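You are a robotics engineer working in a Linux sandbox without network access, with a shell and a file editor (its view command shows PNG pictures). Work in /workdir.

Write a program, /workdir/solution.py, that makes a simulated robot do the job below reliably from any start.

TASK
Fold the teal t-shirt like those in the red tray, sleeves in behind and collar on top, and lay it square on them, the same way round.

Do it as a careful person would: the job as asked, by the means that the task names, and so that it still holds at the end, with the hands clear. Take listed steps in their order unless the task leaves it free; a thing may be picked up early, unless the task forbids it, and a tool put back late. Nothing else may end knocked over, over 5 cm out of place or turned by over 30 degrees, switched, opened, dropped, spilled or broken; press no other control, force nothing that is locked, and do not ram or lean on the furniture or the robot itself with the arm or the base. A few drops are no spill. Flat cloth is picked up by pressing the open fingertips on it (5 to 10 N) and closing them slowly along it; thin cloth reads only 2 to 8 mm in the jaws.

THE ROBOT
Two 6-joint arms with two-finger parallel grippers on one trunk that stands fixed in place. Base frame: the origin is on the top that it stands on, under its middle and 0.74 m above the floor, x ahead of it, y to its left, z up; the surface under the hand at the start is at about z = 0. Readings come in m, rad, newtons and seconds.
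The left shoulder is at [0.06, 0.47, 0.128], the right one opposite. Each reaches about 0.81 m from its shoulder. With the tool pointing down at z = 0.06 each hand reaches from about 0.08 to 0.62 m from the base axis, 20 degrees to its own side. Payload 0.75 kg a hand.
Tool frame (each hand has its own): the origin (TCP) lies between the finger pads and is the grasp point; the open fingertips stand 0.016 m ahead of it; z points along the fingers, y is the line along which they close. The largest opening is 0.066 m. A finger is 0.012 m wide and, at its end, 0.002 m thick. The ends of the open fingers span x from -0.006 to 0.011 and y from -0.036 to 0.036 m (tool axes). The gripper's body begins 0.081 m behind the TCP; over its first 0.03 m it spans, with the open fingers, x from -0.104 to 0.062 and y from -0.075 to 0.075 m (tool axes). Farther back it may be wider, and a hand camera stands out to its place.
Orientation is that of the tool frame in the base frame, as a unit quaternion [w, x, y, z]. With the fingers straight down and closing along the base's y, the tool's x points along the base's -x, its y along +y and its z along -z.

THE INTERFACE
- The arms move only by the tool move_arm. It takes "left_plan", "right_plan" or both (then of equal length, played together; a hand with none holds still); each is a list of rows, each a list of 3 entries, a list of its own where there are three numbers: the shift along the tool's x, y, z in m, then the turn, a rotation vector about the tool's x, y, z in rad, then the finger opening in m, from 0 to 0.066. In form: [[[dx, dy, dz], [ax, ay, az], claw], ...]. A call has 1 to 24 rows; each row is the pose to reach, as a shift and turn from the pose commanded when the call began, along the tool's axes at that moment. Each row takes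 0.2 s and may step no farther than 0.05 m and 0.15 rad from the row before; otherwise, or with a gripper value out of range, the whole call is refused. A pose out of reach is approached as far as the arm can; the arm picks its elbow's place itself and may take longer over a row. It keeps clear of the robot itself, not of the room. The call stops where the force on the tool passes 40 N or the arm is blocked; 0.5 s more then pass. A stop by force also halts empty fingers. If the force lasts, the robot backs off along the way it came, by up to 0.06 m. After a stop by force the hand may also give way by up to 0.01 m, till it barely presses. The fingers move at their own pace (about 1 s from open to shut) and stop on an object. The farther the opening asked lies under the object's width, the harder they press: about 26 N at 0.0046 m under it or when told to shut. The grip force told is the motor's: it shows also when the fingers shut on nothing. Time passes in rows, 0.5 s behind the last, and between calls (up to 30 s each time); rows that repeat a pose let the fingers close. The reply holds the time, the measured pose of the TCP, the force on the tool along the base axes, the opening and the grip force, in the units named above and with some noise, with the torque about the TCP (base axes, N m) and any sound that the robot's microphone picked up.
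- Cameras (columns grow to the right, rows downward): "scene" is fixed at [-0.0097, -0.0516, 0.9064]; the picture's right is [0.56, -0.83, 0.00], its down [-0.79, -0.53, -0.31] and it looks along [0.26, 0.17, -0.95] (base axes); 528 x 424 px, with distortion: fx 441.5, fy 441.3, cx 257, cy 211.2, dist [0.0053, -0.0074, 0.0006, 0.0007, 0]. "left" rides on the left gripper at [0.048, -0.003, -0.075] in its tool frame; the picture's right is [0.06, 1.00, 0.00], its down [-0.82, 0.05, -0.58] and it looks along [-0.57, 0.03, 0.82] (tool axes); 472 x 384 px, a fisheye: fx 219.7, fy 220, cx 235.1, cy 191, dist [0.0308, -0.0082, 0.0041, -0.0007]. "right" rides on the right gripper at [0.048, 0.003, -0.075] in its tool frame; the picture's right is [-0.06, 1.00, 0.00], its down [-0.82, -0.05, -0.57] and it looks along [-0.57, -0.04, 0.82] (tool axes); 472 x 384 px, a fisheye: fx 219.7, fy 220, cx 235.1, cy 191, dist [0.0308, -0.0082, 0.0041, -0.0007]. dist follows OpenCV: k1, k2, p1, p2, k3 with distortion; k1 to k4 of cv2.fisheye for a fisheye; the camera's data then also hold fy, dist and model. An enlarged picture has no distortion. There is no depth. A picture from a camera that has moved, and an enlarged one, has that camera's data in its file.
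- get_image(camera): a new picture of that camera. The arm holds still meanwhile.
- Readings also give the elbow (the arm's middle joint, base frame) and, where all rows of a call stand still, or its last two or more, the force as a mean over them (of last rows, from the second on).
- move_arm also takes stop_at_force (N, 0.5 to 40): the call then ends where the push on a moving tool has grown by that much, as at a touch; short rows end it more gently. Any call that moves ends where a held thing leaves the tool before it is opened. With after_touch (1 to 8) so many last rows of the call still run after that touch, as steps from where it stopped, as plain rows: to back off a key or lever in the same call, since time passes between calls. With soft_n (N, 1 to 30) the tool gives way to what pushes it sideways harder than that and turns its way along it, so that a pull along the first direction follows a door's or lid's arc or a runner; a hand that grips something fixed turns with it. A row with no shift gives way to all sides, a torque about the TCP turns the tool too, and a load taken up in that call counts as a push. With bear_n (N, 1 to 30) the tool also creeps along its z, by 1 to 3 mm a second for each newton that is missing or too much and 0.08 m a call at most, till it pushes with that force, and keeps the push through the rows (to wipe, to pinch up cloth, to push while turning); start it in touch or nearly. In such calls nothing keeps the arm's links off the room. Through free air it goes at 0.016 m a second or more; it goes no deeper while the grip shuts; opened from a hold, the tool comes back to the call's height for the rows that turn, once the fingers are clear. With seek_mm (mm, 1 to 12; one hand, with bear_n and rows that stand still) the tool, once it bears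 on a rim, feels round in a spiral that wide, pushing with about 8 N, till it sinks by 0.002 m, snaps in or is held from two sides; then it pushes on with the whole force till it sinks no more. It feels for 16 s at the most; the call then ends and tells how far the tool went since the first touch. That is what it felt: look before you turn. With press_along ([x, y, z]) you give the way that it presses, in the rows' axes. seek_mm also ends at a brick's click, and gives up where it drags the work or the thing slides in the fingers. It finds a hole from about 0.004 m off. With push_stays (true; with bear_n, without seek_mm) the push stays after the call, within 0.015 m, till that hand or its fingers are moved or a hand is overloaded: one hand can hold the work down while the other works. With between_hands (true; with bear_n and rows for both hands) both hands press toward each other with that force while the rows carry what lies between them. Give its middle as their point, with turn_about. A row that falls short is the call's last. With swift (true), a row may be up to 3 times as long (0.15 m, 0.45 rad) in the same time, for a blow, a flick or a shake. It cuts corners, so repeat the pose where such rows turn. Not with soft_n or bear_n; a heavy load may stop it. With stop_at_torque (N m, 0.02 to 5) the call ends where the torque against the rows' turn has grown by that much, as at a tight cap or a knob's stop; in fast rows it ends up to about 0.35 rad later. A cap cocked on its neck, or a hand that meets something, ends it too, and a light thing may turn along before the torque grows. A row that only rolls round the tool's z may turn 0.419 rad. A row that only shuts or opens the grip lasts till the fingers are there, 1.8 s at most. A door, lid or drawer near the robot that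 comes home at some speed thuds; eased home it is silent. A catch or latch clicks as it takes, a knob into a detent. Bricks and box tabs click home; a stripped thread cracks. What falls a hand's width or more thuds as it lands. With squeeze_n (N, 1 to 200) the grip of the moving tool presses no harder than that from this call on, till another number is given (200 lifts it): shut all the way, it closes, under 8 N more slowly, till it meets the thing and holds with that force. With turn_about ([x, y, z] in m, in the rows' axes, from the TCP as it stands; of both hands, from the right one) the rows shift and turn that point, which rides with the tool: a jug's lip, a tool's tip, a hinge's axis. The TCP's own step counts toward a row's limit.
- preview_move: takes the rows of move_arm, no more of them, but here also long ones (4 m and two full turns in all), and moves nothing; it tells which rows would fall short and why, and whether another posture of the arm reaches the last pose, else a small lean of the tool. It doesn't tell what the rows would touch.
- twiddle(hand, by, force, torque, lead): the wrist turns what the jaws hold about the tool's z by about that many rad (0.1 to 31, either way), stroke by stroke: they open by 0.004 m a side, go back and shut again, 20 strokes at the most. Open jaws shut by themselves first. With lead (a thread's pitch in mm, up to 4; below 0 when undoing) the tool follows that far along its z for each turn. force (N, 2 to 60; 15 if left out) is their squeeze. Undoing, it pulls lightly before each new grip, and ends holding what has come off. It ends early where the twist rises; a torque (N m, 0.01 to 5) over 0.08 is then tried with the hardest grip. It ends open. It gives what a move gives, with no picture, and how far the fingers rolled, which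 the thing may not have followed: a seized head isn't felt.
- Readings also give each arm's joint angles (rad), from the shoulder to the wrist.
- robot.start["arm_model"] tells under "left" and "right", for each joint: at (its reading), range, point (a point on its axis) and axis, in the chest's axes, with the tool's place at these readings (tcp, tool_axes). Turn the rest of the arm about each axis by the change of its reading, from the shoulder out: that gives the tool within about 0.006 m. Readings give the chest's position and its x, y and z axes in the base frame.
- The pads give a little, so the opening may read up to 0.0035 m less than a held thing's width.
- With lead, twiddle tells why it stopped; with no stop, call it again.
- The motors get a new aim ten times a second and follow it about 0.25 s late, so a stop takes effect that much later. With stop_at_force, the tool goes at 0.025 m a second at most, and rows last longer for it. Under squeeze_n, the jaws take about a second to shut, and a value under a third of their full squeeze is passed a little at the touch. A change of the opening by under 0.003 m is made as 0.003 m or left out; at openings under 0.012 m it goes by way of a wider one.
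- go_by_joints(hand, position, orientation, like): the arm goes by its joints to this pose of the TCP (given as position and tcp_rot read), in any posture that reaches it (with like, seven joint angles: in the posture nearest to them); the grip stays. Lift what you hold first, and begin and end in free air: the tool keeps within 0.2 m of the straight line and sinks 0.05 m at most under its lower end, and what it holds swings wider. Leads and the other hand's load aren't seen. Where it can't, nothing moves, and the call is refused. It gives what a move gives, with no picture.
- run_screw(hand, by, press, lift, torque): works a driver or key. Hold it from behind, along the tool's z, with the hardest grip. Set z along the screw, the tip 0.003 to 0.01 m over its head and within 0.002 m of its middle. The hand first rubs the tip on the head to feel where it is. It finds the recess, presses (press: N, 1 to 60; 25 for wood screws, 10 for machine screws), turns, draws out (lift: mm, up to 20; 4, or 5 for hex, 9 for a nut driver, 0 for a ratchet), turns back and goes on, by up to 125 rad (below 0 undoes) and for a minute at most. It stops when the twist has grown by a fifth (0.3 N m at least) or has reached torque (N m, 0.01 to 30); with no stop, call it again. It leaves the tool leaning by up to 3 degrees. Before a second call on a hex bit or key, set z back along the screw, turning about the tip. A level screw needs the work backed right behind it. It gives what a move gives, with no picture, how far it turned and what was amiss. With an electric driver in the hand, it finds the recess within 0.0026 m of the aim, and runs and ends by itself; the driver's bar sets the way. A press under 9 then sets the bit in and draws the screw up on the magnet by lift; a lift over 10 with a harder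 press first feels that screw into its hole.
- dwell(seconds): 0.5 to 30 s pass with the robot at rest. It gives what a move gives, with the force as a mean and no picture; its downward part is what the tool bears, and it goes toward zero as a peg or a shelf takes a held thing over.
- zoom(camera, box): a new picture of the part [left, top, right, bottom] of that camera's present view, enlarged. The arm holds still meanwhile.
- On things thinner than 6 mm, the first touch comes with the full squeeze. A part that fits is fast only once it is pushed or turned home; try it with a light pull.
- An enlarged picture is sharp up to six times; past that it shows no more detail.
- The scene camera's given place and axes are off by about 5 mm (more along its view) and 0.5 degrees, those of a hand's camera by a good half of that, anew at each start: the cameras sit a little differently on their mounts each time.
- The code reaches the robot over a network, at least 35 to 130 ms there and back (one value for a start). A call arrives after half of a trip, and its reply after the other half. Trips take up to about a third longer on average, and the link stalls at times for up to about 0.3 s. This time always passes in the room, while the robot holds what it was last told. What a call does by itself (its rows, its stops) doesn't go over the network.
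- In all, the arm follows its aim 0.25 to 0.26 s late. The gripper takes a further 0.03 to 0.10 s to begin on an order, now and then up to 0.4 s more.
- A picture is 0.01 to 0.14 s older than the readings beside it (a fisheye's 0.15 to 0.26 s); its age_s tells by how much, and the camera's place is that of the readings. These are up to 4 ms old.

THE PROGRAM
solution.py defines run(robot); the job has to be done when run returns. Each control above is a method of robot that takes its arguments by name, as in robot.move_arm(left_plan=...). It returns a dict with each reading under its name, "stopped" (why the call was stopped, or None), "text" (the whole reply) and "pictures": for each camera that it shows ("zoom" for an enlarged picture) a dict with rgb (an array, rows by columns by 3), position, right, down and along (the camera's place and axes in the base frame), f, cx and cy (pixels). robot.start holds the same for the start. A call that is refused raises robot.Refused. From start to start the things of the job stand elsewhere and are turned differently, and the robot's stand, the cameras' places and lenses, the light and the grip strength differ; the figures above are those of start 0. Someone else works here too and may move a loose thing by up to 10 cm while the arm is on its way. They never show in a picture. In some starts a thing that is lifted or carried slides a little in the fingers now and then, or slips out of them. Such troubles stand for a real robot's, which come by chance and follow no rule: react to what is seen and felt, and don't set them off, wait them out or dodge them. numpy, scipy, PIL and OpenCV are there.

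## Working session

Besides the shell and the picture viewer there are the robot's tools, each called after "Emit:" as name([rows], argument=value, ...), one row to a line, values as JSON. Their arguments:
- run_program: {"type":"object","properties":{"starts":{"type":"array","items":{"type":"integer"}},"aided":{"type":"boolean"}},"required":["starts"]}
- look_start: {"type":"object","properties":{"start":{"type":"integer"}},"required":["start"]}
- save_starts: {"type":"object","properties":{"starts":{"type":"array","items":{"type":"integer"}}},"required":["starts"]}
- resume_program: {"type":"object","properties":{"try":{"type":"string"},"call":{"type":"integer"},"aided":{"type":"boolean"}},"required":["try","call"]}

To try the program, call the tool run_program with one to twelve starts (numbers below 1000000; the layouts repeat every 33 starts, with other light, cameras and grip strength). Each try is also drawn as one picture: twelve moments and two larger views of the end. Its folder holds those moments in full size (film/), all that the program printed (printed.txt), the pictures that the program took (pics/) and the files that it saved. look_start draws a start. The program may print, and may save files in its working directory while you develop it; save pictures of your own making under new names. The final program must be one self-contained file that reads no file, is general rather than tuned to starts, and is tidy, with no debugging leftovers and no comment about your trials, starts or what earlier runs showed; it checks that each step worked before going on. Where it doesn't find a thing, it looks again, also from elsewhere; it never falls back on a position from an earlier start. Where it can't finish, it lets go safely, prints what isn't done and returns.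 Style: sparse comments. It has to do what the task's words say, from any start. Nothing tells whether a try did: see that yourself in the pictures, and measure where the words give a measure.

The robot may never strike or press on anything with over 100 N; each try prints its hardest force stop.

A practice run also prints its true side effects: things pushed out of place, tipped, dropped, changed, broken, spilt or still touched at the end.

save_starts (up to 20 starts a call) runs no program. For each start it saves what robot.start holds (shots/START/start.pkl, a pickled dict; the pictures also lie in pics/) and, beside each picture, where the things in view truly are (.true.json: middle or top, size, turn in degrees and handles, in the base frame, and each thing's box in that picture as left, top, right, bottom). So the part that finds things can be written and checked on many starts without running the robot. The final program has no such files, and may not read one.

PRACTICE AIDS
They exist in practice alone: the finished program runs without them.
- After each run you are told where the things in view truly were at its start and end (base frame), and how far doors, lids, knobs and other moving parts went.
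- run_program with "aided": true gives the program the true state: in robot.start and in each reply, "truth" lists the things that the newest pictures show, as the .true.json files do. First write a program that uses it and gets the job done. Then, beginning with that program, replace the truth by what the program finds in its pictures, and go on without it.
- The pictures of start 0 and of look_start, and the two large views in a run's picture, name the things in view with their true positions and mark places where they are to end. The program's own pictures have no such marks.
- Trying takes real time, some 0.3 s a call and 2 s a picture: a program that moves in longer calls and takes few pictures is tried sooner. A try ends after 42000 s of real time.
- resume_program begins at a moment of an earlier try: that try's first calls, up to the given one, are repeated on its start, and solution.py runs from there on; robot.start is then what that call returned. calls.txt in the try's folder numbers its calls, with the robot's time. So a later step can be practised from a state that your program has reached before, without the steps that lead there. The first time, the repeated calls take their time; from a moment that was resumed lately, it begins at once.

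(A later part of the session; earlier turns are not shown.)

```bash
cd /workdir && cat src/motion.py src/dev.py
```

```text
import numpy as np
import cv2
from scipy import ndimage
from scipy.optimize import least_squares, minimize
from scipy.spatial.transform import Rotation, Slerp

HANDS = ("left", "right")
SHOULDER = {"left": np.array([0.06, 0.47, 0.128]), "right": np.array([0.06, -0.47, 0.128])}
UPPER_ARM, FOREARM, HAND = 0.306, 0.3, 0.2
TIP = np.array([0.004, 0, 0.016])


def at(p, z):
    return np.array([p[0], p[1], z], float)


def unit(v):
    return np.asarray(v, float) / max(np.linalg.norm(v), 1e-9)


def angle(v):
    return np.arctan2(v[1], v[0])


def along(a):
    return np.array([np.cos(a), np.sin(a)])


def wrap(a, period=2 * np.pi):
    return (a + period / 2) % period - period / 2


def heading(hand, p):
    return angle(np.asarray(p)[:2] - SHOULDER[hand][:2])


def spin(axis):
    return Rotation.from_rotvec(axis).as_matrix()


def upright(yaw, lean=0.0):
    """Fingers down and closing across yaw; lean tips them toward yaw."""
    return Rotation.from_euler("ZY", [yaw, np.pi - lean]).as_matrix()


def stiffness(hand, p):
    """Newtons that the arm presses down with at p for each metre that it is held back."""
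    return np.clip(150 / np.sum((p[:2] - SHOULDER[hand][:2]) ** 2), 800, 3000)


def in_reach(hand, p, fingers):
    """Whether the arm gets to p with the fingers pointing along each row of fingers."""
    wrist = p - HAND * fingers - SHOULDER[hand]
    flat, far = np.hypot(wrist[:, 0], wrist[:, 1]), np.linalg.norm(wrist, axis=1)
    rise = np.arctan2(wrist[:, 2], flat) + np.arccos(np.clip(
        (UPPER_ARM ** 2 + far ** 2 - FOREARM ** 2) / (2 * UPPER_ARM * far), -1, 1))
    elbow = UPPER_ARM * np.c_[wrist[:, :2] * (np.cos(rise) / flat)[:, None], np.sin(rise)]
    bend = np.sum((wrist - elbow) * fingers, axis=1) / FOREARM
    return (far < 0.585) & (far > 0.16) & (bend > np.cos(1.95))


def reaching(hand, p, rot):
    """rot, tipped away from the shoulder as little as is needed to get to p."""
    if in_reach(hand, p, rot[None, :, 2])[0]:
        return rot
    side = at(along(heading(hand, p) - np.pi / 2), 0)
    turns = Rotation.from_rotvec(np.arange(0, 1.9, 0.01)[:, None] * side)
    fingers = turns.apply(rot[:, 2])
    good = in_reach(hand, p, fingers)
    best = np.argmax(good) if good.any() else np.argmax(fingers @ (p - SHOULDER[hand]))
    return turns[int(best)].as_matrix() @ rot


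def pinch_pose(hand, xy, closing, least_lean=0.0, tilt=(0, 0, 0)):
    """The orientation nearest to the wanted closing line that sets both fingertips down at xy."""
    ahead = heading(hand, xy)
    off = wrap(angle(closing) - np.pi / 2 - 0.75 * ahead, np.pi) - 0.25 * ahead
    leans = np.arange(least_lean, 0.8, 0.02)
    for share in np.linspace(1, 0, 11):
        yaw = ahead + off * share
        fingers = np.c_[np.sin(leans)[:, None] * along(yaw), -np.cos(leans)] @ spin(tilt).T
        good = in_reach(hand, at(xy, 0.04), fingers) & (leans < max(0.8 - 0.25 * share, least_lean + 0.2))
        if good.any():
            return spin(tilt) @ upright(yaw, leans[np.argmax(good)])
    return None


class Arms:
    def __init__(self, robot):
        self.robot, self.reading = robot, robot.start
        self.aim, self.rot, self.claw, self.astray = {}, {}, {}, set()
        for hand in HANDS:
            self.resync(hand)
            self.claw[hand] = min(self.width(hand), 0.066)

    def place(self, hand):
        return np.array(self.reading[hand + "_position"])

    def facing(self, hand):
        return Rotation.from_quat(np.roll(self.reading[hand + "_tcp_rot"], -1)).as_matrix()

    def width(self, hand):
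        return self.reading[hand + "_grip_width"]

    def force(self, hand):
        return np.array(self.reading[hand + "_force"])

    def resync(self, hand):
        self.aim[hand], self.rot[hand] = self.place(hand), self.facing(hand)

    def play(self, rows, **options):
        """Runs rows of (place, orientation, opening) for each hand; False if they were cut short."""
        for first in range(0, len(next(iter(rows.values()))), 24):
            part = {hand: rows[hand][first:first + 24] for hand in rows}
            plans = {hand + "_plan": [[(self.rot[hand].T @ (p - self.aim[hand])).tolist(),
                                       Rotation.from_matrix(self.rot[hand].T @ rot).as_rotvec().tolist(),
                                       float(claw)] for p, rot, claw in part[hand]] for hand in part}
            self.reading = self.robot.move_arm(**plans, **options)
            for hand in part:
                self.aim[hand], self.rot[hand], self.claw[hand] = part[hand][-1]
            log_move(self, part)  #DEV
            self.astray |= {hand for hand in part if np.linalg.norm(self.place(hand) - self.aim[hand]) > 0.04
                            or Rotation.from_matrix(self.facing(hand) @ self.rot[hand].T).magnitude() > 0.14}
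            if self.reading["stopped"] or self.astray & set(part):
                for hand in part:
                    self.resync(hand)
                return False
        return True

    def reset(self, hand, place, rot):
        """Goes to the pose with the elbow up and the wrist bent down."""
        like = [-heading(hand, place), -0.55, 0, 2.18, 0, 1.52, -heading(hand, place)]
        self.reading = self.robot.go_by_joints(hand=hand, position=list(place), like=like,
                                               orientation=np.roll(Rotation.from_matrix(rot).as_quat(), 1).tolist())
        self.aim[hand], self.rot[hand] = np.array(place), rot
        self.astray.discard(hand)
        log_move(self, {hand: [0]}); log('   RESET', self.reading['text'][:300])  #DEV
        if self.reading["stopped"]:
            self.resync(hand)

    def route(self, ways, step=0.047):
        """Rows through each hand's waypoints (place, orientation, opening); None keeps an entry."""
        count = max(len(way) for way in ways.values())
        dense, cost = {}, np.full(6 * count, 1e-6)
        for hand, way in ways.items():
            last = (self.aim[hand], self.rot[hand], self.claw[hand])
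            poses = [last]
            for point in list(way) + [(None, None, None)] * (count - len(way)):
                p, rot, claw = (old if new is None else new for old, new in zip(last, point))
                p, turn = np.asarray(p, float), Rotation.from_matrix(last[1].T @ rot).as_rotvec()
                for t in np.arange(1, 7) / 6:
                    q = last[0] + (p - last[0]) * t
                    poses.append((q, reaching(hand, q, last[1] @ spin(turn * t)), claw))
                last = (p, rot, claw)
            places, rots = np.array([p[0] for p in poses]), Rotation.from_matrix([p[1] for p in poses])
            cost = np.maximum.reduce([cost, np.linalg.norm(np.diff(places, axis=0), axis=1) / step,
                                      (rots[:-1].inv() * rots[1:]).magnitude() / max(0.145, 3 * step)])
            dense[hand] = places, rots, [p[2] for p in poses]
        clock = np.r_[0, np.cumsum(cost)]
        ticks = np.linspace(0, clock[-1], int(np.ceil(clock[-1])) + 1)[1:]
        return {hand: list(zip(np.stack([np.interp(ticks, clock, c) for c in places.T], axis=1),
                               Slerp(clock, rots)(ticks).as_matrix(),
                               [claws[i] for i in np.searchsorted(clock, ticks)]))
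                for hand, (places, rots, claws) in dense.items()}

    def move(self, ways, step=0.047, **options):
        return self.play(self.route(ways, step), **options)

    def grip(self, hands, claw, squeeze=15):
        return self.play({hand: [(self.aim[hand], self.rot[hand], claw)] for hand in hands}, squeeze_n=squeeze)
import time as _time, pickle as _pickle, builtins as _builtins
_D={'f':None,'n':0,'t0':_time.time(),'truth':None}
def log(*a):
    if _D['f'] is None: _D['f']=open('log.txt','w')
    with np.printoptions(precision=3,suppress=True,linewidth=200): _builtins.print(*a,file=_D['f'],flush=True)
def log_move(s,part):
    L=s.reading; _D['calls']=_D.get('calls',0)+1
    log(f"  mv{_D['calls']} t={L['time_s']} w={_time.time()-_D['t0']:.0f} n={len(next(iter(part.values())))}",L['stopped'] or '',
        *[f"| {h[0]} {np.round(s.place(h),3).tolist()} e{np.round(1000*(s.place(h)-s.aim[h])).astype(int).tolist()} r{np.degrees(Rotation.from_matrix(s.facing(h)@s.rot[h].T).magnitude()):.0f} F{np.round(s.force(h)).astype(int).tolist()} g{1000*s.width(h):.1f}/{L[h+'_grip_force']:.0f}" for h in part])
    if L['stopped'] or any(np.linalg.norm(s.place(h)-s.aim[h])>0.022 for h in part): log('   TEXT',L['text'].split('time_s')[0][:400],L['text'][-300:].replace(chr(10),' '))
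def keep(arms,r,name):
    _D['n']+=1; _D['calls']=_D.get('calls',0)+1; _D['truth']=r.get('truth')
    r=dict(r); r['pictures']={k:{a:b for a,b in p.items() if a!='masks'} for k,p in r['pictures'].items()}; r['readings']={k:v for k,v in arms.reading.items() if k not in('pictures','truth','text')}
    _pickle.dump(r,open(f"r{_D['n']:03d}_{name}.pkl",'wb'))
    log(f"  pic{_D['n']} call{_D['calls']} {name}")
def shot(arms,cam,name=None,box=None):
    r=arms.robot.get_image(camera=cam) if box is None else arms.robot.zoom(camera=cam,box=[int(x) for x in box])
    keep(arms,r,name or cam); return r['pictures'][cam if box is None else 'zoom']
def truth(name='teal'): return ([t for t in _D['truth'] or [] if name in t['name']]+[None])[0]
```

```bash
cd /workdir && cat src/vision.py src/tray.py
```

```text
CELL = 0.002
CORNER = np.array([-0.1, -0.64])
GRID = CORNER + CELL * np.stack(np.meshgrid(np.arange(440), np.arange(640), indexing="ij"), axis=-1)

# Half of the shirt's outline from the hem's middle to the neck: across, then up.
PATTERN = np.array([[0, 0], [0.158, 0], [0.159, 0.255], [0.204, 0.252], [0.245, 0.336],
                    [0.128, 0.397], [0.06, 0.424], [0.05, 0.436], [0.025, 0.427], [0, 0.425]])
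HALF, SHOULDER_TOP, LENGTH = PATTERN[1, 0], PATTERN[5, 1], PATTERN[-1, 1]


class Frame:
    """A place and direction on the table, with coordinates across (to the left) and up."""

    def __init__(self, origin, turn):
        self.origin, self.turn = np.asarray(origin, float), turn
        self.up, self.across = along(turn), along(turn + np.pi / 2)

    def point(self, p):
        return self.origin + np.asarray(p, float) @ np.array([self.across, self.up])

    def local(self, p):
        return (np.asarray(p, float) - self.origin) @ np.array([self.across, self.up]).T


def pixels(picture, points):
    d = points - picture["position"]
    x, y, z = d @ picture["right"], d @ picture["down"], d @ picture["along"]
    k = picture.get("dist")
    if picture.get("model") == "fisheye":
        r = np.hypot(x, y) + 1e-9
        t = np.arctan2(r, z)
        scale = np.where(t < 1.1, t * np.polyval([*k[3::-1], 1], t * t) / r, 1e3)
    else:
        scale = 1 / np.maximum(z, 1e-3)
        if k is not None:
            scale = scale * np.polyval([k[1], k[0], 1], np.minimum((x * x + y * y) * scale ** 2, 1))
    return ((picture["cx"] + picture["f"] * x * scale).astype(np.float32),
            (picture["cy"] + picture.get("fy", picture["f"]) * y * scale).astype(np.float32))


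def project(picture, layer, points, height):
    u, v = pixels(picture, np.concatenate([points, np.full(points.shape[:-1] + (1,), height)], axis=-1))
    return cv2.remap(layer.astype(np.float32), u, v, cv2.INTER_LINEAR)


def opened(mask, size):
    return cv2.morphologyEx(mask.astype(np.uint8), cv2.MORPH_OPEN, np.ones((size, size))) > 0


def grown(mask, size):
    return cv2.dilate(mask.astype(np.uint8), cv2.getStructuringElement(cv2.MORPH_ELLIPSE, (size, size))) > 0


def fingers(picture):
    """Where the fingers lie in a hand's picture."""
    rows, columns = np.indices(picture["rgb"].shape[:2])
    if "opening" not in picture:
        return rows < 0
    outward = np.abs(columns - picture["cx"]) - 1170 * picture["opening"]
    return (rows > picture["cy"] - 60 + 0.2 * outward) & (outward > 0.12 * (rows - picture["cy"]) - 6)


def colours(picture):
    """Masks of the picture: teal, red, yellow, and what the robot's own dark parts don't hide."""
    if "masks" not in picture:
        r, g, b = np.moveaxis(np.log(cv2.GaussianBlur(picture["rgb"].astype(np.float32), (0, 0), 0.8) + 4), -1, 0)
        cool, blue = g - r, b - g
        teal = opened((cool > 0.15) & (cool - blue > 0.2) & (blue > -0.25) & (g > np.log(24)), 2)
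        hidden = opened(~teal & (g < np.log(125)) & ((cool + blue > -0.16) | (g < np.log(22))), 5)
        picture["masks"] = {"teal": teal, "seen": (teal | ~grown(hidden, 5)) & ~fingers(picture),
                            "red": opened((cool - 0.8 * blue < -0.18) & (blue > -0.25), 2),
                            "yellow": opened((blue < -0.35) & (cool > 0.05 + 0.3 * blue), 2)}
    return picture["masks"]


def signs(picture, points, height, colour="teal"):
    """Over points at a height: 1 where the colour is, -1 where it isn't, 0 where that isn't seen."""
    masks = colours(picture)
    return project(picture, masks["seen"] * (2.0 * masks[colour] - 1), points, height)


def sample(raster, points):
    index = (np.asarray(points) - CORNER) / CELL
    return ndimage.map_coordinates(raster, np.moveaxis(index, -1, 0), order=1, mode="nearest")


def largest(mask):
    labels, count = ndimage.label(mask)
    return labels == 1 + np.argmax(np.bincount(labels.ravel(), minlength=2)[1:]) if count else mask


def shift_to_match(raster, picture, spot, height, spread, limit):
    """How far the picture shows the raster's teal shape around spot shifted, and how well they agree."""
    inner, outer = int(2.2 * spread / CELL), int(limit / CELL)
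    steps = np.arange(-inner - outer, inner + outer + 1) * CELL
    offsets = np.stack(np.meshgrid(steps, steps, indexing="ij"), axis=-1)
    middle = offsets[outer:-outer, outer:-outer]
    wanted = (sample(raster, spot + middle) * np.exp(-(middle ** 2).sum(-1) / (2 * spread ** 2))).astype(np.float32)
    seen = signs(picture, spot + offsets, height)
    overlap = cv2.matchTemplate(np.abs(seen), np.abs(wanted), cv2.TM_CCORR) / np.abs(wanted).sum()
    agreement = cv2.matchTemplate(seen, wanted, cv2.TM_CCORR) / np.abs(wanted).sum() / (overlap + 0.01)
    shifts = offsets[inner:-inner, inner:-inner]
    best = np.unravel_index(np.argmax(agreement - 0.06 * (shifts ** 2).sum(-1) / limit ** 2), agreement.shape)
    return shifts[best], agreement[best]


def turned(picture, turn):
    rot = Rotation.from_rotvec(turn)
    return dict(picture, **{axis: rot.apply(picture[axis]) for axis in ("right", "down", "along")})


class View:
    """The table from above, put together from pictures."""

    def __init__(self, picture, height=0.004):
        self.height, self.pictures = height, [picture]
        self.teal = signs(picture, GRID, height)
        self.trace()

    def add(self, picture):
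        """Fills unseen parts from a hand's picture, whose aim is first matched to what is known."""
        border = grown(self.shape, 31) & grown(~self.shape, 31) & (np.abs(self.teal) > 0.9)
        if border.sum() > 300:
            points, known = GRID[border][None, ::5], self.teal[border][::5]
            masks = colours(picture)
            layer = masks["seen"] * (2.0 * masks["teal"] - 1)
            turn = np.zeros(3)
            for blur in (8, 2):
                soft, seen = (cv2.GaussianBlur(m.astype(np.float32), (0, 0), blur) for m in (layer, masks["seen"]))

                def mismatch(t):
                    camera = turned(picture, t)
                    cover = project(camera, seen, points, self.height)[0]
                    return (t @ t - project(camera, soft, points, self.height)[0] @ known / (cover.sum() + 20))

                turn = minimize(mismatch, turn, method="Nelder-Mead", options={
                    "initial_simplex": turn + np.r_[np.zeros((1, 3)), np.eye(3) * blur * 0.005],
                    "xatol": 1e-3, "fatol": 1e-3}).x
            picture = turned(picture, turn)
        self.pictures.append(picture)
        self.teal = np.clip(self.teal + 2 * (1 - np.abs(self.teal)) * signs(picture, GRID, self.height), -1, 1)
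        self.trace()

    def trace(self):
        self.shape = ndimage.binary_fill_holes(largest(opened(self.teal > 0.05, 2)))
        self.area = self.shape.sum() * CELL ** 2
        unseen = opened(~self.shape & (self.teal > -0.5), 3)
        self.sign = np.where(self.shape, 1, np.where(unseen, 0, -1)).astype(np.float32)
        rim = self.shape & grown(~self.shape, 3)
        self.cut = GRID[rim & grown(unseen, 5)]
        self.outline = GRID[rim]
        mask = self.shape.astype(np.uint8)
        self.depth = CELL * np.where(self.shape, cv2.distanceTransform(mask, cv2.DIST_L2, 5) - 0.5,
                                     0.5 - cv2.distanceTransform(1 - mask, cv2.DIST_L2, 5))

    def layer(self, pick):
        """pick(picture) over the table, from the first picture that sees each place."""
        out, todo = np.zeros(self.shape.shape, np.float32), np.ones(self.shape.shape, bool)
        for picture in self.pictures:
            here = todo & (project(picture, colours(picture)["seen"], GRID, self.height) > 0.9)
            out[here] = project(picture, pick(picture), GRID, self.height)[here]
            todo &= ~here
        return out

    def edge(self, start, direction):
        """Where the way from start along direction leaves the cloth."""
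        way = start + np.arange(0, 0.5, 0.001)[:, None] * direction
        return way[np.argmax(sample(self.depth, way) < 0)]


def stitches(corners, pitch=0.008):
    """Points along a half outline and its mirror image."""
    points = np.concatenate([np.linspace(a, b, int(np.linalg.norm(b - a) / pitch) + 1, endpoint=False)
                             for a, b in zip(corners[:-1], corners[1:])])
    return np.r_[points, points * [-1, 1]]


HEM_PART = stitches(np.r_[PATTERN[:2], [[HALF, 0.17]]])
TOP_PART = stitches(PATTERN[5:])


def misfit(view, frame, points):
    return np.abs(sample(view.depth, frame.point(points)))


def fit(view, frame, points):
    found = least_squares(lambda q: sample(view.depth, Frame(q[:2], q[2]).point(points)),
                          [*frame.origin, frame.turn], loss="cauchy", f_scale=0.003,
                          x_scale=[0.01, 0.01, 0.05], max_nfev=25)
    return Frame(found.x[:2], found.x[2])


def find_hem(view):
    """The shirt's frame from its hem and sides, and the share of them that the outline shows."""
    contour = max(cv2.findContours(view.shape.astype(np.uint8), cv2.RETR_EXTERNAL, cv2.CHAIN_APPROX_NONE)[0], key=len)
    corners = CORNER + CELL * cv2.approxPolyDP(cv2.convexHull(contour), 0.006 / CELL, True)[:, 0, ::-1]
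    middle = GRID[view.shape].mean(axis=0)
    guesses = []
    for a in corners:
        for b in corners:
            frame = Frame((a + b) / 2, angle(b - a) - np.pi / 2)
            if abs(np.linalg.norm(b - a) - 2 * HALF) < 0.06 and frame.local(middle)[1] > 0:
                guesses.append((np.minimum(misfit(view, frame, HEM_PART), 0.03).mean(), frame))
    best = None, 0.0
    for _, frame in sorted(guesses, key=lambda guess: guess[0])[:4]:
        frame = fit(view, frame, HEM_PART)
        share = np.mean(np.exp(-(misfit(view, frame, HEM_PART) / 0.012) ** 2))
        if share > best[1]:
            best = frame, share
    return best


def find_ends(view):
    """The two points of the outline that lie farthest apart."""
    hull = cv2.convexHull(view.outline.astype(np.float32))[:, 0].astype(float)
    far = np.linalg.norm(hull[:, None] - hull, axis=-1)
    return hull[list(np.unravel_index(np.argmax(far), far.shape))]


def beyond(frame, size, points):
    """How far the points lie outside the rectangle of that size around the frame's origin."""
    return (np.abs(frame.local(points)) - np.asarray(size) / 2).max(axis=-1)


def rectangle(outline, turn):
    """The rectangle that most of the outline follows: its middle's frame, and its width and length."""
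    span = np.percentile(Frame((0, 0), turn).local(outline), [5, 95], axis=0)
    guess = [*Frame((0, 0), turn).point(span.mean(axis=0)), turn, *(span[1] - span[0])]
    q = least_squares(lambda q: beyond(Frame(q[:2], q[2]), q[3:], outline), guess, loss="soft_l1",
                      f_scale=0.004, x_scale=[0.01, 0.01, 0.05, 0.01, 0.01], max_nfev=40).x
    return Frame(q[:2], q[2]), q[3:]


TRAY, RIM = np.array([0.245, 0.29]), 0.012
PILE, PILE_TOP = np.array([0.185, 0.218]), 0.046


def rim_points(picture):
    """The tray's outer edge, where the picture shows it against the table."""
    red = signs(picture, GRID, RIM, "red")
    shape = largest(grown(red > 0.05, 9)) & (red > 0.05)
    if shape.sum() < 100:
        return np.zeros((0, 2))
    hull = cv2.convexHull(np.argwhere(shape)[:, ::-1].astype(np.int32))
    inside = cv2.fillConvexPoly(np.zeros(shape.shape, np.uint8), hull, 1) > 0
    cloth = (signs(picture, GRID, RIM, "yellow") > 0) | (signs(picture, GRID, RIM) > 0)
    clear = ~shape & grown(~inside, 5) & (red < -0.05) & ~grown(cloth, 3)
    return GRID[shape & grown(clear, 3) & ~grown(opened(np.abs(red) < 0.05, 2), 7)]


def adjusted(picture, error):
    """The picture with its camera's usual errors of turn and place applied so many times."""
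    turn = (0.05 if "opening" in picture else 0.009) * error[:3]
    return dict(turned(picture, turn), position=picture["position"] + 0.005 * error[3:])


def fit_tray(pictures):
    """The tray's frame (either way round), the first picture put right, and the rim's share that it shows."""
    rims = [rim_points(picture) for picture in pictures]
    if len(rims[0]) < 100:
        return None, pictures[0], 0.0
    axes = [np.array([picture[axis] for axis in ("right", "down", "along")]) for picture in pictures]
    rays = [(np.c_[rim, np.full(len(rim), RIM)] - picture["position"]) @ axis.T
            for rim, picture, axis in zip(rims, pictures, axes)]

    def gaps(q, i):
        camera = adjusted(pictures[i], q[3 + 6 * i:9 + 6 * i])
        ray = rays[i] @ np.array([camera[axis] for axis in ("right", "down", "along")])
        points = camera["position"][:2] + ray[:, :2] * (RIM - camera["position"][2]) / ray[:, 2:]
        return beyond(Frame(q[:2], q[2]), TRAY - CELL, points)

    def solve(q, reach):
        def misses(q):
            rim = [np.arctan(gaps(q, i) / reach) * min(reach, 0.01) / 0.003 for i in range(len(q) // 6)]
            return np.concatenate(rim + [q[3:]])
        return least_squares(misses, q, x_scale=np.r_[0.01, 0.01, 0.05, np.ones(len(q) - 3)], max_nfev=30)

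    middle, _, turn = cv2.minAreaRect(rims[0].astype(np.float32))
    q = min((solve(np.r_[middle, np.radians(turn + quarter), np.zeros(6)], 0.01) for quarter in (0, 90)),
            key=lambda found: found.cost).x
    q = solve(solve(np.r_[q, np.zeros(6 * len(pictures) - 6)], 0.015).x, 0.003).x
    share = np.sum(np.abs(gaps(q, 0)) < 0.003) * CELL / (1.8 * TRAY.sum())
    log('  tray', q[:2], np.degrees(q[2]).round(1), q[3:], [len(rim) for rim in rims], round(share, 2))  #DEV
    return Frame(q[:2], q[2]), adjusted(pictures[0], q[3:9]), share


def tray_in(picture, guess):
    """The tray's frame as this one picture shows it."""
    rim = rim_points(picture)
    q = least_squares(lambda q: np.r_[beyond(Frame(q[:2], q[2]), TRAY - CELL, rim), 0.3 * (q[:2] - guess.origin)],
                      [*guess.origin, guess.turn], loss="soft_l1", f_scale=0.002, x_scale=[0.01, 0.01, 0.05]).x
    return Frame(q[:2], q[2])


def creases(picture, frame, height, reach=0.13):
    """Points in the frame, and how much darker each is than its surroundings."""
    steps = np.arange(-reach, reach, CELL)
    points = np.stack(np.meshgrid(steps, steps, indexing="ij"), axis=-1)
    light = project(picture, np.log(picture["rgb"].sum(axis=-1) + 12.0), frame.point(points), height)
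    light = cv2.GaussianBlur(light, (0, 0), 0.8)
    return points, cv2.morphologyEx(light, cv2.MORPH_BLACKHAT, cv2.getStructuringElement(cv2.MORPH_ELLIPSE, (9, 9)))


def neckline(picture, frame, height):
    """How clearly a front neckline shows at the frame's upper end, and where its middle is across."""
    points, dark = creases(picture, frame, height)
    turns = np.linspace(-1.15, 1.15, 21)
    scores = {}
    for across in np.arange(-0.024, 0.025, 0.002):
        for up in np.arange(0.07, 0.115, 0.002):
            arc = np.c_[across + 0.056 * np.sin(turns), up - 0.058 * np.cos(turns)]
            line = ndimage.map_coordinates(dark, ((arc - points[0, 0]) / CELL).T, order=1)
            scores[across, up] = np.mean(np.sort(line)[:15])
    best = max(scores, key=scores.get)
    return scores[best], best
```

```bash
cd /workdir && cat src/hands.py src/job.py
```

```text
SIDE = {"left": 1, "right": -1}
PARK = {"left": (0.25, 0.48, 0.2), "right": (0.25, -0.52, 0.2)}


class Setback(Exception):
    pass


class Hands(Arms):
    def picture(self, camera):
        reply = self.robot.get_image(camera=camera)
        picture = dict(reply["pictures"][camera])
        if camera in HANDS:
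            picture["opening"] = self.width(camera)
        keep(self, dict(reply, pictures={camera: picture}), camera)  #DEV
        return picture

    def go(self, ways, step=0.047):
        if not self.move(ways, step):
            raise Setback("an arm was stopped on its way")

    def rise(self, hand, height):
        return at(self.aim[hand], max(self.aim[hand][2], height)), None, None

    def park(self, hands=HANDS):
        for hand in self.astray & set(hands):
            self.astray.discard(hand)
            self.move({hand: [self.rise(hand, 0.22)]})
            self.reset(hand, PARK[hand], upright(0))
        away = [hand for hand in hands if np.linalg.norm(self.aim[hand] - PARK[hand]) > 0.02]
        if away:
            self.move({hand: [self.rise(hand, 0.13), (PARK[hand], upright(0), None)] for hand in away})

    def peer(self, hand, spot, height=0.3):
        """A picture from the hand's camera, looking down on spot past the fingers."""
        yaw = heading(hand, spot)
        place = at(spot - 0.01 * along(yaw), height)
        rot = reaching(hand, place, upright(yaw))
        place[:2] -= height * rot[:2, 2] / -rot[2, 2] * 0.6
        self.go({hand: [self.rise(hand, 0.15), (place, upright(yaw), 0.066)]})
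        return self.picture(hand)

    def survey(self, height=0.004):
        self.park()
        view = View(self.picture("scene"), height)
        for _ in range(3):
            if len(view.cut) < 8:
                break
            spot = view.cut[np.argmin(np.linalg.norm(view.cut - view.cut.mean(axis=0), axis=1))]
            spot = spot + 0.03 * unit(spot - GRID[view.shape].mean(axis=0))
            hand = "left" if spot[1] > 0 else "right"
            self.park([other for other in HANDS if other != hand])
            view.add(self.peer(hand, spot))
        return view

    def pinch(self, view, spots, opening, floor=0.0, clear=0.08, lean=0.0, tilt=(0, 0, 0)):
        """Pinches the cloth at each hand's (spot, closing line); gives how each hand saw its spot shifted."""
        rots = {hand: pinch_pose(hand, *spots[hand], lean, tilt) for hand in spots}
        if any(rot is None for rot in rots.values()):
            raise Setback("the cloth is out of reach")
        self.park([hand for hand in HANDS if hand not in spots])
        tips, shifts = {hand: spots[hand][0] for hand in spots}, {}

        def tcp(hand, height):
            return at(tips[hand], floor + height) - rots[hand] @ TIP

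        def press(hands):
            give = {hand: min(0.008, 10 / stiffness(hand, tips[hand])) for hand in hands}
            self.move({hand: [(tcp(hand, 0.012), None, None), (tcp(hand, 0.003 - give[hand]), None, None)]
                       for hand in hands}, step=0.015)
            eased = {}
            for hand in hands:
                held, force = self.place(hand)[2] - self.aim[hand][2], np.linalg.norm(self.force(hand))
                if force > 25 and held > 0:
                    eased[hand] = held * (1 - 13 / force)
                elif not -0.0015 < held - give[hand] < 8 / stiffness(hand, tips[hand]):
                    eased[hand] = held - give[hand] - 0.001
            if eased:
                self.move({hand: [(self.aim[hand] + [0, 0, rise], None, None)] for hand, rise in eased.items()})
            self.grip(hands, 0.0)

        self.go({hand: [self.rise(hand, floor + clear + 0.02), (tcp(hand, clear), rots[hand], opening),
                        (tcp(hand, 0.022 + 2 * (view.height - floor)), None, None)] for hand in spots})
        for hand in spots:
            shifts[hand], agreement = shift_to_match(view.sign, self.picture(hand), tips[hand], view.height, 0.022, 0.036)
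            log('  aim', hand, tips[hand], shifts[hand], round(float(agreement), 2))  #DEV
            if agreement < 0.55:
                raise Setback("the cloth is not where it was seen")
            # The soft joints trail sideways as they did on the way, and give outward under the press.
            out, lag = along(heading(hand, tips[hand])), (self.place(hand) - self.aim[hand])[:2]
            tips[hand] = tips[hand] + shifts[hand] - 0.6 * (lag - out * (lag @ out)) - 0.004 * out
        press(spots)
        empty = [hand for hand in spots if not self.holding([hand])]
        if empty:
            self.move({hand: [(tcp(hand, 0.02), rots[hand], None)] for hand in empty})
            self.grip(empty, min(opening + 0.008, 0.066))
            for hand in empty:
                around = GRID[view.shape] - spots[hand][0]
                tips[hand] = tips[hand] + 0.008 * unit(around[np.linalg.norm(around, axis=1) < 0.035].sum(axis=0))
            press(empty)
        for hand in spots: shot(self, hand, 'shut')  #DEV
        if not self.holding(spots):
            raise Setback("the fingers shut on nothing")
        log('  got', *[self.reached(hand) - spots[hand][0] - shifts[hand] for hand in spots])  #DEV
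        return shifts

    def holding(self, hands):
        return all(self.width(hand) > 0.0008 and self.reading[hand + "_grip_force"] > 4 for hand in hands)

    def tip(self, hand):
        return self.aim[hand] + self.rot[hand] @ TIP

    def reached(self, hand):
        return (self.place(hand) + self.facing(hand) @ TIP)[:2]

    def gap(self):
        return np.linalg.norm(self.reached("left") - self.reached("right"))

    def carry(self, ways, step=0.047):
        """Moves the fingertips through (place, orientation); tells whether they still hold the cloth."""
        rows = {}
        for hand, way in ways.items():
            rot, rows[hand] = self.rot[hand], []
            for place, turn in way:
                rot = rot if turn is None else turn
                rows[hand].append((place - reaching(hand, place - rot @ TIP, rot) @ TIP, rot, None))
        self.go(rows, step)
        return self.holding(ways)

    def grasp_line(self):
        """The direction in which the two hands' line faces, and each hand's yaw against it."""
        facing = angle(self.tip("left") - self.tip("right")) - np.pi / 2
        return wrap(facing), {hand: angle(self.rot[hand][:, 1]) - np.pi / 2 - facing for hand in HANDS}

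    def tow(self, gap, yaws, way, lean=0.0, step=0.047):
        """Carries the cloth with the hands a gap apart through (middle, height, facing, tilt)."""
        ways = {hand: [] for hand in HANDS}
        for hand in HANDS:
            ahead = heading(hand, self.aim[hand])
            yaw = ahead + wrap(self.grasp_line()[0] + yaws[hand] - ahead) - self.grasp_line()[0]
            for middle, height, facing, tilt in way:
                across = along(facing + np.pi / 2)
                place = middle + SIDE[hand] * gap / 2 * across
                ahead = heading(hand, place)
                rot = upright(np.clip(facing + yaw, ahead - 2.3, ahead + 2.3), lean)
                ways[hand].append((at(place, height), spin(tilt * at(across, 0)) @ rot))
        if not self.carry(ways, step):
            raise Setback("the cloth slipped")

    def release(self, hands, opening=0.024):
        """Opens the fingers and draws them out of the cloth."""
        self.grip(hands, opening)
        self.move({hand: [(self.aim[hand] - 0.04 * self.rot[hand][:, 2], None, None)] for hand in hands}, step=0.025)


FOLD = 0.092
BITE, JAWS = 0.024, 0.032
GRAB = np.array([0.08, 0.142])
INWARD = {"left": -np.pi / 2, "right": np.pi / 2}


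def by_side(first, second, leftward=(0, 1)):
    """Deals two things, each beginning with a place, to the left and the right hand."""
    return dict(zip(HANDS, sorted((first, second), key=lambda thing: -thing[0] @ leftward)))


def nearer(p):
    return "left" if p[1] > 0 else "right"


def arc(start, end, rise, low):
    return [(at(start + (end - start) * (1 - np.cos(t)) / 2, low * t / np.pi + rise * np.sin(t)), None)
            for t in np.linspace(0, np.pi, 9)[1:]]


def over(frame, *way):
    """A way for both hands along the frame's middle line, from (up, height) or (up, height, tilt)."""
    return [(frame.point((0, up)), height, wrap(frame.turn, np.pi), sum(tilt)) for up, height, *tilt in way]


def side_edge(view, frame, side, up):
    return side * frame.local(view.edge(frame.point((0, up)), side * frame.across))[0]


def hem_edge(view, frame, across):
    return frame.local(view.edge(frame.point((across, 0.05)), -frame.up))[1]


def midway(view, frame, ups):
    return np.mean([view.edge(frame.point((0, up)), side * frame.across) for up in ups for side in (1, -1)], axis=0)


def middle_line(view, low, high):
    """The frame at the hem that runs through both places on the cloth."""
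    line = Frame(low, angle(high - low))
    hem = np.median([line.local(view.edge(line.point((across, 0)), -line.up))[1] for across in np.arange(-2, 3) * 0.02])
    return Frame(line.point((0, hem)), line.turn)


def find_neck(view, frame):
    points = TOP_PART[np.abs(TOP_PART[:, 0]) < 0.07]
    found = least_squares(lambda q: np.r_[sample(view.depth, frame.point(points + q)), 0.3 * q], [0.0, 0.0],
                          loss="soft_l1", f_scale=0.003, x_scale=0.01)
    return frame.point(found.x + [0, LENGTH])


def sleeve(view, frame, side):
    """Where to take the sleeve's outer edge: across and up."""
    points = frame.local(GRID[view.shape]) * [side, 1]
    points = points[points[:, 1] > 0.2]
    up = np.clip(points[points[:, 0] > points[:, 0].max() - 0.03, 1].mean() - 0.02, 0.255, 0.3)
    return np.array([side_edge(view, frame, side, up), up])


class Job(Hands):
    tray = home = None

    def find_tray(self):
        """Finds the tray anew, with its frame pointing to the pile's collars; gives the picture."""
        self.park()
        scene = self.picture("scene")
        spots = [(0.34, 0.3), (0.25, -0.25), (0.36, 0.0)]
        rim = rim_points(scene)
        if self.tray is not None:
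            spots.insert(0, self.tray.origin)
        elif len(rim) > 60:
            spots.insert(0, cv2.minAreaRect(rim.astype(np.float32))[0])
        for spot in map(np.array, spots):
            for _ in range(2):
                self.park([hand for hand in HANDS if hand != nearer(spot)])
                frame, picture, share = fit_tray([self.peer(nearer(spot), spot, 0.35), scene])
                if frame is None:
                    break
                expected = self.tray is not None and np.linalg.norm(frame.origin - self.tray.origin) < 0.06 \
                    and abs(wrap(frame.turn - self.tray.turn, np.pi)) < 0.4
                if share > (0.25 if expected else 0.5):
                    ends = [frame, Frame(frame.origin, frame.turn + np.pi)]
                    self.tray = max(ends, key=lambda end: neckline(picture, end, PILE_TOP)[0]
                                    if self.tray is None else end.up @ self.tray.up)
                    terr(self.tray)  #DEV
                    return picture
                spot = frame.origin
        raise Setback("the red tray was not found")

    def slide_tray(self, goal, slack=0.025):
        """Slides the tray to goal by the rim at its collar end."""
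        for _ in range(9):
            picture, turn = self.find_tray(), wrap(goal.turn - self.tray.turn)
            if np.linalg.norm(goal.origin - self.tray.origin) < slack and abs(turn) < 7 * slack:
                return picture
            hand, turn = nearer(self.tray.origin), np.clip(turn + np.clip(turn / 3, -0.08, 0.08), -1.15, 1.15)
            # The leading corner keeps the tray straight, but the hand needs room from its own shoulder.
            grab = max(GRAB, GRAB * [-1, 1], key=lambda p: np.sign(p[0] * self.tray.local(goal.origin)[0]) + 100 * min(
                0.17, *(np.linalg.norm(frame.point(p) - SHOULDER[hand][:2]) for frame in (self.tray, goal))))
            rot = pinch_pose(hand, self.tray.point(grab), self.tray.up)
            if rot is None:
                break
            yaw, end = angle(rot[:, 1]) - np.pi / 2, Frame(goal.origin, self.tray.turn + turn).point(grab)
            first = heading(hand, self.tray.point(grab))
            if abs(wrap(yaw - first) + turn - wrap(heading(hand, end) - first)) > 2.5:
                rot = rot @ spin([0, 0, np.pi])

            def pose(share, height, claw=None):
                frame = Frame(self.tray.origin + share * (goal.origin - self.tray.origin), self.tray.turn + share * turn)
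                turned_rot = spin([0, 0, share * turn]) @ rot
                return at(frame.point(grab), height) - turned_rot @ TIP, turned_rot, claw

            self.go({hand: [pose(0, 0.14, 0.032), pose(0, 0.09)]})
            rim = self.tray.local(rim_points(self.picture(hand))) - grab
            rim = rim[(np.abs(rim) < [0.04, 0.03]).all(axis=1), 1] - (TRAY[1] / 2 - grab[1])
            log('  rim', len(rim), np.median(rim) if len(rim) else None)  #DEV
            if len(rim) < 12 or abs(np.median(rim)) > 0.018:
                continue
            grab = grab + [0, 0.6 * np.median(rim)]
            if self.home is None:
                self.home = self.tray
            self.go({hand: [pose(0, 0.03), pose(0, 0.001)]}, step=0.03)
            self.move({hand: [(self.place(hand) + [0, 0, 0.001], None, None)]})
            self.grip([hand], 0.0, 200)
            if self.holding([hand]):
                self.go({hand: [pose(share, 0.006) for share in (0, 0.25, 0.5, 0.75, 1)]}, step=0.025)
                self.tray = Frame(goal.origin, self.tray.turn + turn)
            self.release([hand], 0.018)
        raise Setback("the tray could not be slid into place")

    def spread(self, view, lay):
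        """Lifts the heap by its two far ends, draws it taut and lays it away from the robot."""
        spots, cloth = [], GRID[view.shape]
        for end in find_ends(view):
            inward = unit(cloth[np.linalg.norm(cloth - end, axis=1) < 0.04].mean(axis=0) - end)
            spots.append((end + 0.024 * inward, along(angle(inward) + np.pi / 2)))
        self.pinch(view, by_side(*spots), 0.04, clear=0.13, lean=0.15)
        gap, yaws = np.linalg.norm(spots[0][0] - spots[1][0]), dict.fromkeys(HANDS, 0.0)
        self.tow(gap, yaws, over(lay, (0.18, 0.2), (0.09, 0.4)))
        while gap < 0.425:
            gap += 0.04 if gap < 0.37 else 0.02
            self.tow(gap, yaws, over(lay, (0.09, 0.4)))
            if np.linalg.norm(self.aim["left"] - self.aim["right"]) \
                    - np.linalg.norm(self.place("left") - self.place("right")) > 0.019:
                break
        self.tow(gap - 0.015, yaws, over(lay, (0.085, 0.35), (0.12, 0.28), (0.2, 0.18), (0.375, 0.014)))
        self.release(HANDS, 0.04)

    def lay_by_hem(self, view, frame, way, leftward=(0, 1)):
        """Hangs the shirt by the corners of its hem and lays it down along the way."""
        outline, spots = frame.local(view.outline), []
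        for side in (1, -1):
            corner = outline[np.argmax(outline @ [side, -1])]
            up = hem_edge(view, frame, corner[0] - side * 0.02) + 0.008
            across = side_edge(view, frame, side, up + 0.02) - (0.026 - JAWS / 2)
            spots.append((frame.point((side * across, up)), frame.across))
        self.pinch(view, by_side(*spots, leftward), JAWS, lean=-0.3 if frame.origin[0] < 0.12 else 0)
        facing, yaws = self.grasp_line()
        self.tow(2 * HALF - 0.034, yaws, [(frame.point((0, 0.14)), 0.2, facing, 0)] + way)
        self.release(HANDS)

    def flatten(self, lay, side):
        """Brings the shirt flat and face down with its hem at lay; gives the view and its frame."""
        leftward = (0, 1)
        for i in range(7):
            view = look(self, f's{i}', 0.004 if i else 0.008)
            frame, share = find_hem(view)
            log('hem', share)  #DEV
            if share < 0.7:
                self.spread(view, lay)
                continue
            whole = fit(view, frame, np.r_[HEM_PART, TOP_PART])
            flat = np.percentile(misfit(view, whole, TOP_PART), 70) < 0.012 and abs(wrap(whole.turn - lay.turn)) < 0.25
            sun = view.layer(lambda picture: colours(picture)["yellow"])[view.depth > 0.03].sum() * CELL ** 2
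            log('flat', np.percentile(misfit(view, whole, TOP_PART), 70), 'sun', sun, whole.origin, whole.turn)  #DEV
            if flat and sun > 0.0004:
                self.lay_by_hem(view, frame, [(np.array([0.31, -side * y]), z, side * np.pi / 2, 0) for y, z in (
                    (0.05, 0.475), (0.19, 0.44), (0.19, 0.3), (0.11, 0.14), (0.02, 0.04), (-0.04, 0.008))])
                leftward = (side, 0)
            elif flat and np.linalg.norm(whole.origin - lay.origin) < 0.04:
                return view, whole
            else:
                self.lay_by_hem(view, frame, over(lay, (0.32, 0.475), (0.45 + V['far'], 0.445 + V['far'] / 2), (0.41 + V['far'], 0.345),
                                                  (0.25 + V['far'] / 2, 0.155), (0.09, 0.035, 0.15), (0.008, 0.008, 0.3)), leftward)
                leftward = (0, 1)
        raise Setback("the shirt could not be laid flat")

    def turn_in(self, view, frame, side, edge, end, bite=0.024):
        """Takes the side's edge and turns it over the fold line to end; both are given as outward and up."""
        hand = HANDS[::side][0]
        start, end = frame.point((side * (edge[0] - bite / 2 + 0.004), edge[1])), frame.point((side * end[0], end[1]))
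        shift = self.pinch(view, {hand: (start, frame.across)}, bite + 0.008)[hand]
        held = self.carry({hand: arc(self.tip(hand)[:2], end + shift, 0.33 * np.linalg.norm(end - start), 0.016)}, step=0.035)
        log('  pull', side, np.array(edge), frame.local(end), frame.local(self.reached(hand) - shift), held)  #DEV
        self.release([hand], 0.02)

    def fold_sides(self, view, frame):
        """Turns in both corners of the hem, then both sleeves; gives the view and the frame of the strip."""
        todo, up = (1, -1), V['hu']
        for i in range(3):
            for side in todo:
                self.turn_in(view, frame, side, (side_edge(view, frame, side, up), up), (2 * FOLD - HALF + V['hs'], up))
            view = look(self, f'h{i}', 0.006)
            edges(view, frame)  #DEV
            todo, up = [side for side in (1, -1) if side_edge(view, frame, side, 0.03) > FOLD + 0.025], 0.03
            if not todo:
                break
        else:
            raise Setback("the hem's corners would not turn in")
        old, frame = frame, middle_line(view, midway(view, frame, (0.03, 0.06, 0.09)), find_neck(view, frame))
        log('  moved', old.local(frame.point([(0, 0), (0, 0.4)])).ravel())  #DEV
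        for side in (1, -1):
            edge = sleeve(view, frame, side)
            self.turn_in(view, frame, side, edge, (2 * FOLD - edge[0] + V['ss'], edge[1] + V['slant']), 0.03)
        view = look(self, 'strip', 0.006)
        old, frame = frame, middle_line(view, midway(view, frame, (0.04, 0.08, 0.12)), find_neck(view, frame))
        log('  moved', old.local(frame.point([(0, 0), (0, 0.4)])).ravel())  #DEV
        edges(view, frame)  #DEV
        return view, frame

    def fold_down(self, view, strip):
        """Lifts the shoulders, which draws the strip out, and lays them just beyond the hem."""
        across = np.clip(min(side_edge(view, strip, side, 0.38) for side in (1, -1)) - 0.014, 0.058, 0.075)
        tops = np.array([strip.local(view.edge(strip.point((side * across, 0.35)), strip.up))[1] for side in (1, -1)])
        top, lean = tops.mean() - 0.012, 0.42
        spots = [(strip.point((side * across, top + np.clip(side * (tops[0] - tops[1]) / 2, -0.008, 0.008))), strip.up)
                 for side in (1, -1)]
        shifts = self.pinch(view, by_side(*spots), 0.044, lean=lean, tilt=V['tilt'] * at(strip.across, 0))
        gap, shift = self.gap() + 0.002, np.mean(list(shifts.values()), axis=0)
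        line = Frame(strip.origin + shift, strip.turn)
        self.tow(gap, INWARD, over(line, (top + 0.005, 0.05, V['tilt']), (top + 0.02, V['lift'], 0)), lean, step=0.035)
        lifted = View(self.picture("scene"), 0.006)
        hem = strip.local(lifted.edge(strip.point((0, 0.22)), -strip.up))[1]
        panel = middle_line(lifted, *(midway(lifted, strip, hem + ups) for ups in np.array([[0.025, 0.05], [0.12, 0.15]])))
        log('drag', hem, 'tops', np.array(tops), 'gap', gap, 'panel', strip.local(panel.origin), wrap(panel.turn - strip.turn))  #DEV
        edges(lifted, panel)  #DEV
        if abs(hem - V['lift'] + 0.07) > 0.06:
            raise Setback("the strip did not follow its shoulders")
        line = Frame(panel.point((0, -V['short'])) + shift, panel.turn)
        self.tow(gap, INWARD, over(line, (0.23, V['lift']), (0.12, 0.145), (0.035, 0.075, -V['rt']), (0, 0.028, -V['rt'])), lean, step=0.04)
        log('  down', panel.local((self.reached('left') + self.reached('right')) / 2 - shift))  #DEV
        self.release(HANDS, 0.03)

    def lay_on_pile(self, view, frame, side):
        """Draws the bundle onto the pile by its fold; its open end trails all the way, which keeps it shut."""
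        bundle, (width, length) = rectangle(view.outline, frame.turn)
        log('bundle', bundle.origin, np.degrees(bundle.turn), width, length)  #DEV
        lean = 0.42
        spots = [(view.edge(bundle.point((across, 0)), bundle.up) - 0.008 * bundle.up, bundle.up) for across in (0.068, -0.068)]
        shifts = self.pinch(view, by_side(*spots), 0.04, lean=lean)
        gap, pile = self.gap() + 0.002, tray_in(view.pictures[0], self.tray)
        line = Frame(pile.origin + np.mean(list(shifts.values()), axis=0), pile.turn)
        wide, high = Frame(line.origin + [0, side * 0.03], line.turn), V['high']
        self.tow(gap, INWARD, over(bundle, (length / 2 - 0.03, 0.07), (length / 2 - 0.125, 0.125)) + over(wide, (0.17, 0.125 + high / 3)), lean, step=0.035)
        self.tow(gap, INWARD, over(line, (0.08, 0.14 + high), (0.02, 0.125 + high), (-0.045, 0.09)), lean, step=0.03)
        for up in (-0.08, -0.098, None):
            seen = View(self.picture("scene"), PILE_TOP + 0.016)
            head, tail = (pile.local(midway(seen, pile, ups)) for ups in ((-0.01, 0.01, 0.03), (0.06, 0.075, 0.09)))
            skew = (tail[0] - head[0]) / (tail[1] - head[1])
            log('  steer', up, head, tail, round(np.degrees(skew), 1), 'end', pile.local(seen.edge(pile.point((tail[0], 0.05)), pile.up))[1], 'hands', line.local((self.reached('left') + self.reached('right')) / 2))  #DEV
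            if up is None: break  #DEV
            if min(sample(seen.depth, pile.point([(0, -0.01), (0, 0.09)]))) > 0.01:
                line = Frame(line.point((-V['gain'] * np.clip(head[0] - skew * head[1], -0.03, 0.03), 0)), line.turn - V['tgain'] * np.clip(skew, -0.15, 0.15))
            self.tow(gap, INWARD, over(line, (up, PILE_TOP + 0.024 + 0.4 * (up + 0.098))), lean, step=0.02)
        self.release(HANDS, 0.03)

    def inspect(self, picture):
        view = View(picture, PILE_TOP + 0.012)
        shirt, size = rectangle(view.outline, self.tray.turn)
        log('INSPECT', self.tray.local(shirt.origin), np.degrees(wrap(shirt.turn - self.tray.turn)).round(1), size,
            beyond(self.tray, PILE, view.outline).max().round(3), neckline(picture, self.tray, PILE_TOP + 0.02), len(view.cut), truth())
        final(self)

    def work(self):
        self.find_tray()
        side = 1 if self.tray.origin[1] > 0 else -1
        lay = Frame((0.08, -side * 0.085), 0)
        room = (side * self.tray.point(TRAY / 2 * [[1, 1], [1, -1], [-1, 1], [-1, -1]])[:, 1]).min()
        if room < 0.165 or self.tray.up[0] > -0.7:
            self.slide_tray(Frame((np.clip(self.tray.origin[0], 0.33, 0.38), side * 0.35), np.pi), 0.035)
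        view, frame = self.flatten(lay, side)
        self.fold_down(*self.fold_sides(view, frame))
        edge = (side * look(self, 'folded', 0.012).outline[:, 1]).max()
        self.slide_tray(Frame((0.36, side * (edge + 0.165)), np.pi))
        self.lay_on_pile(look(self, 'bundle', 0.012), frame, side)
        self.inspect(self.find_tray())
        self.inspect(self.slide_tray(self.home, 0.03))
```

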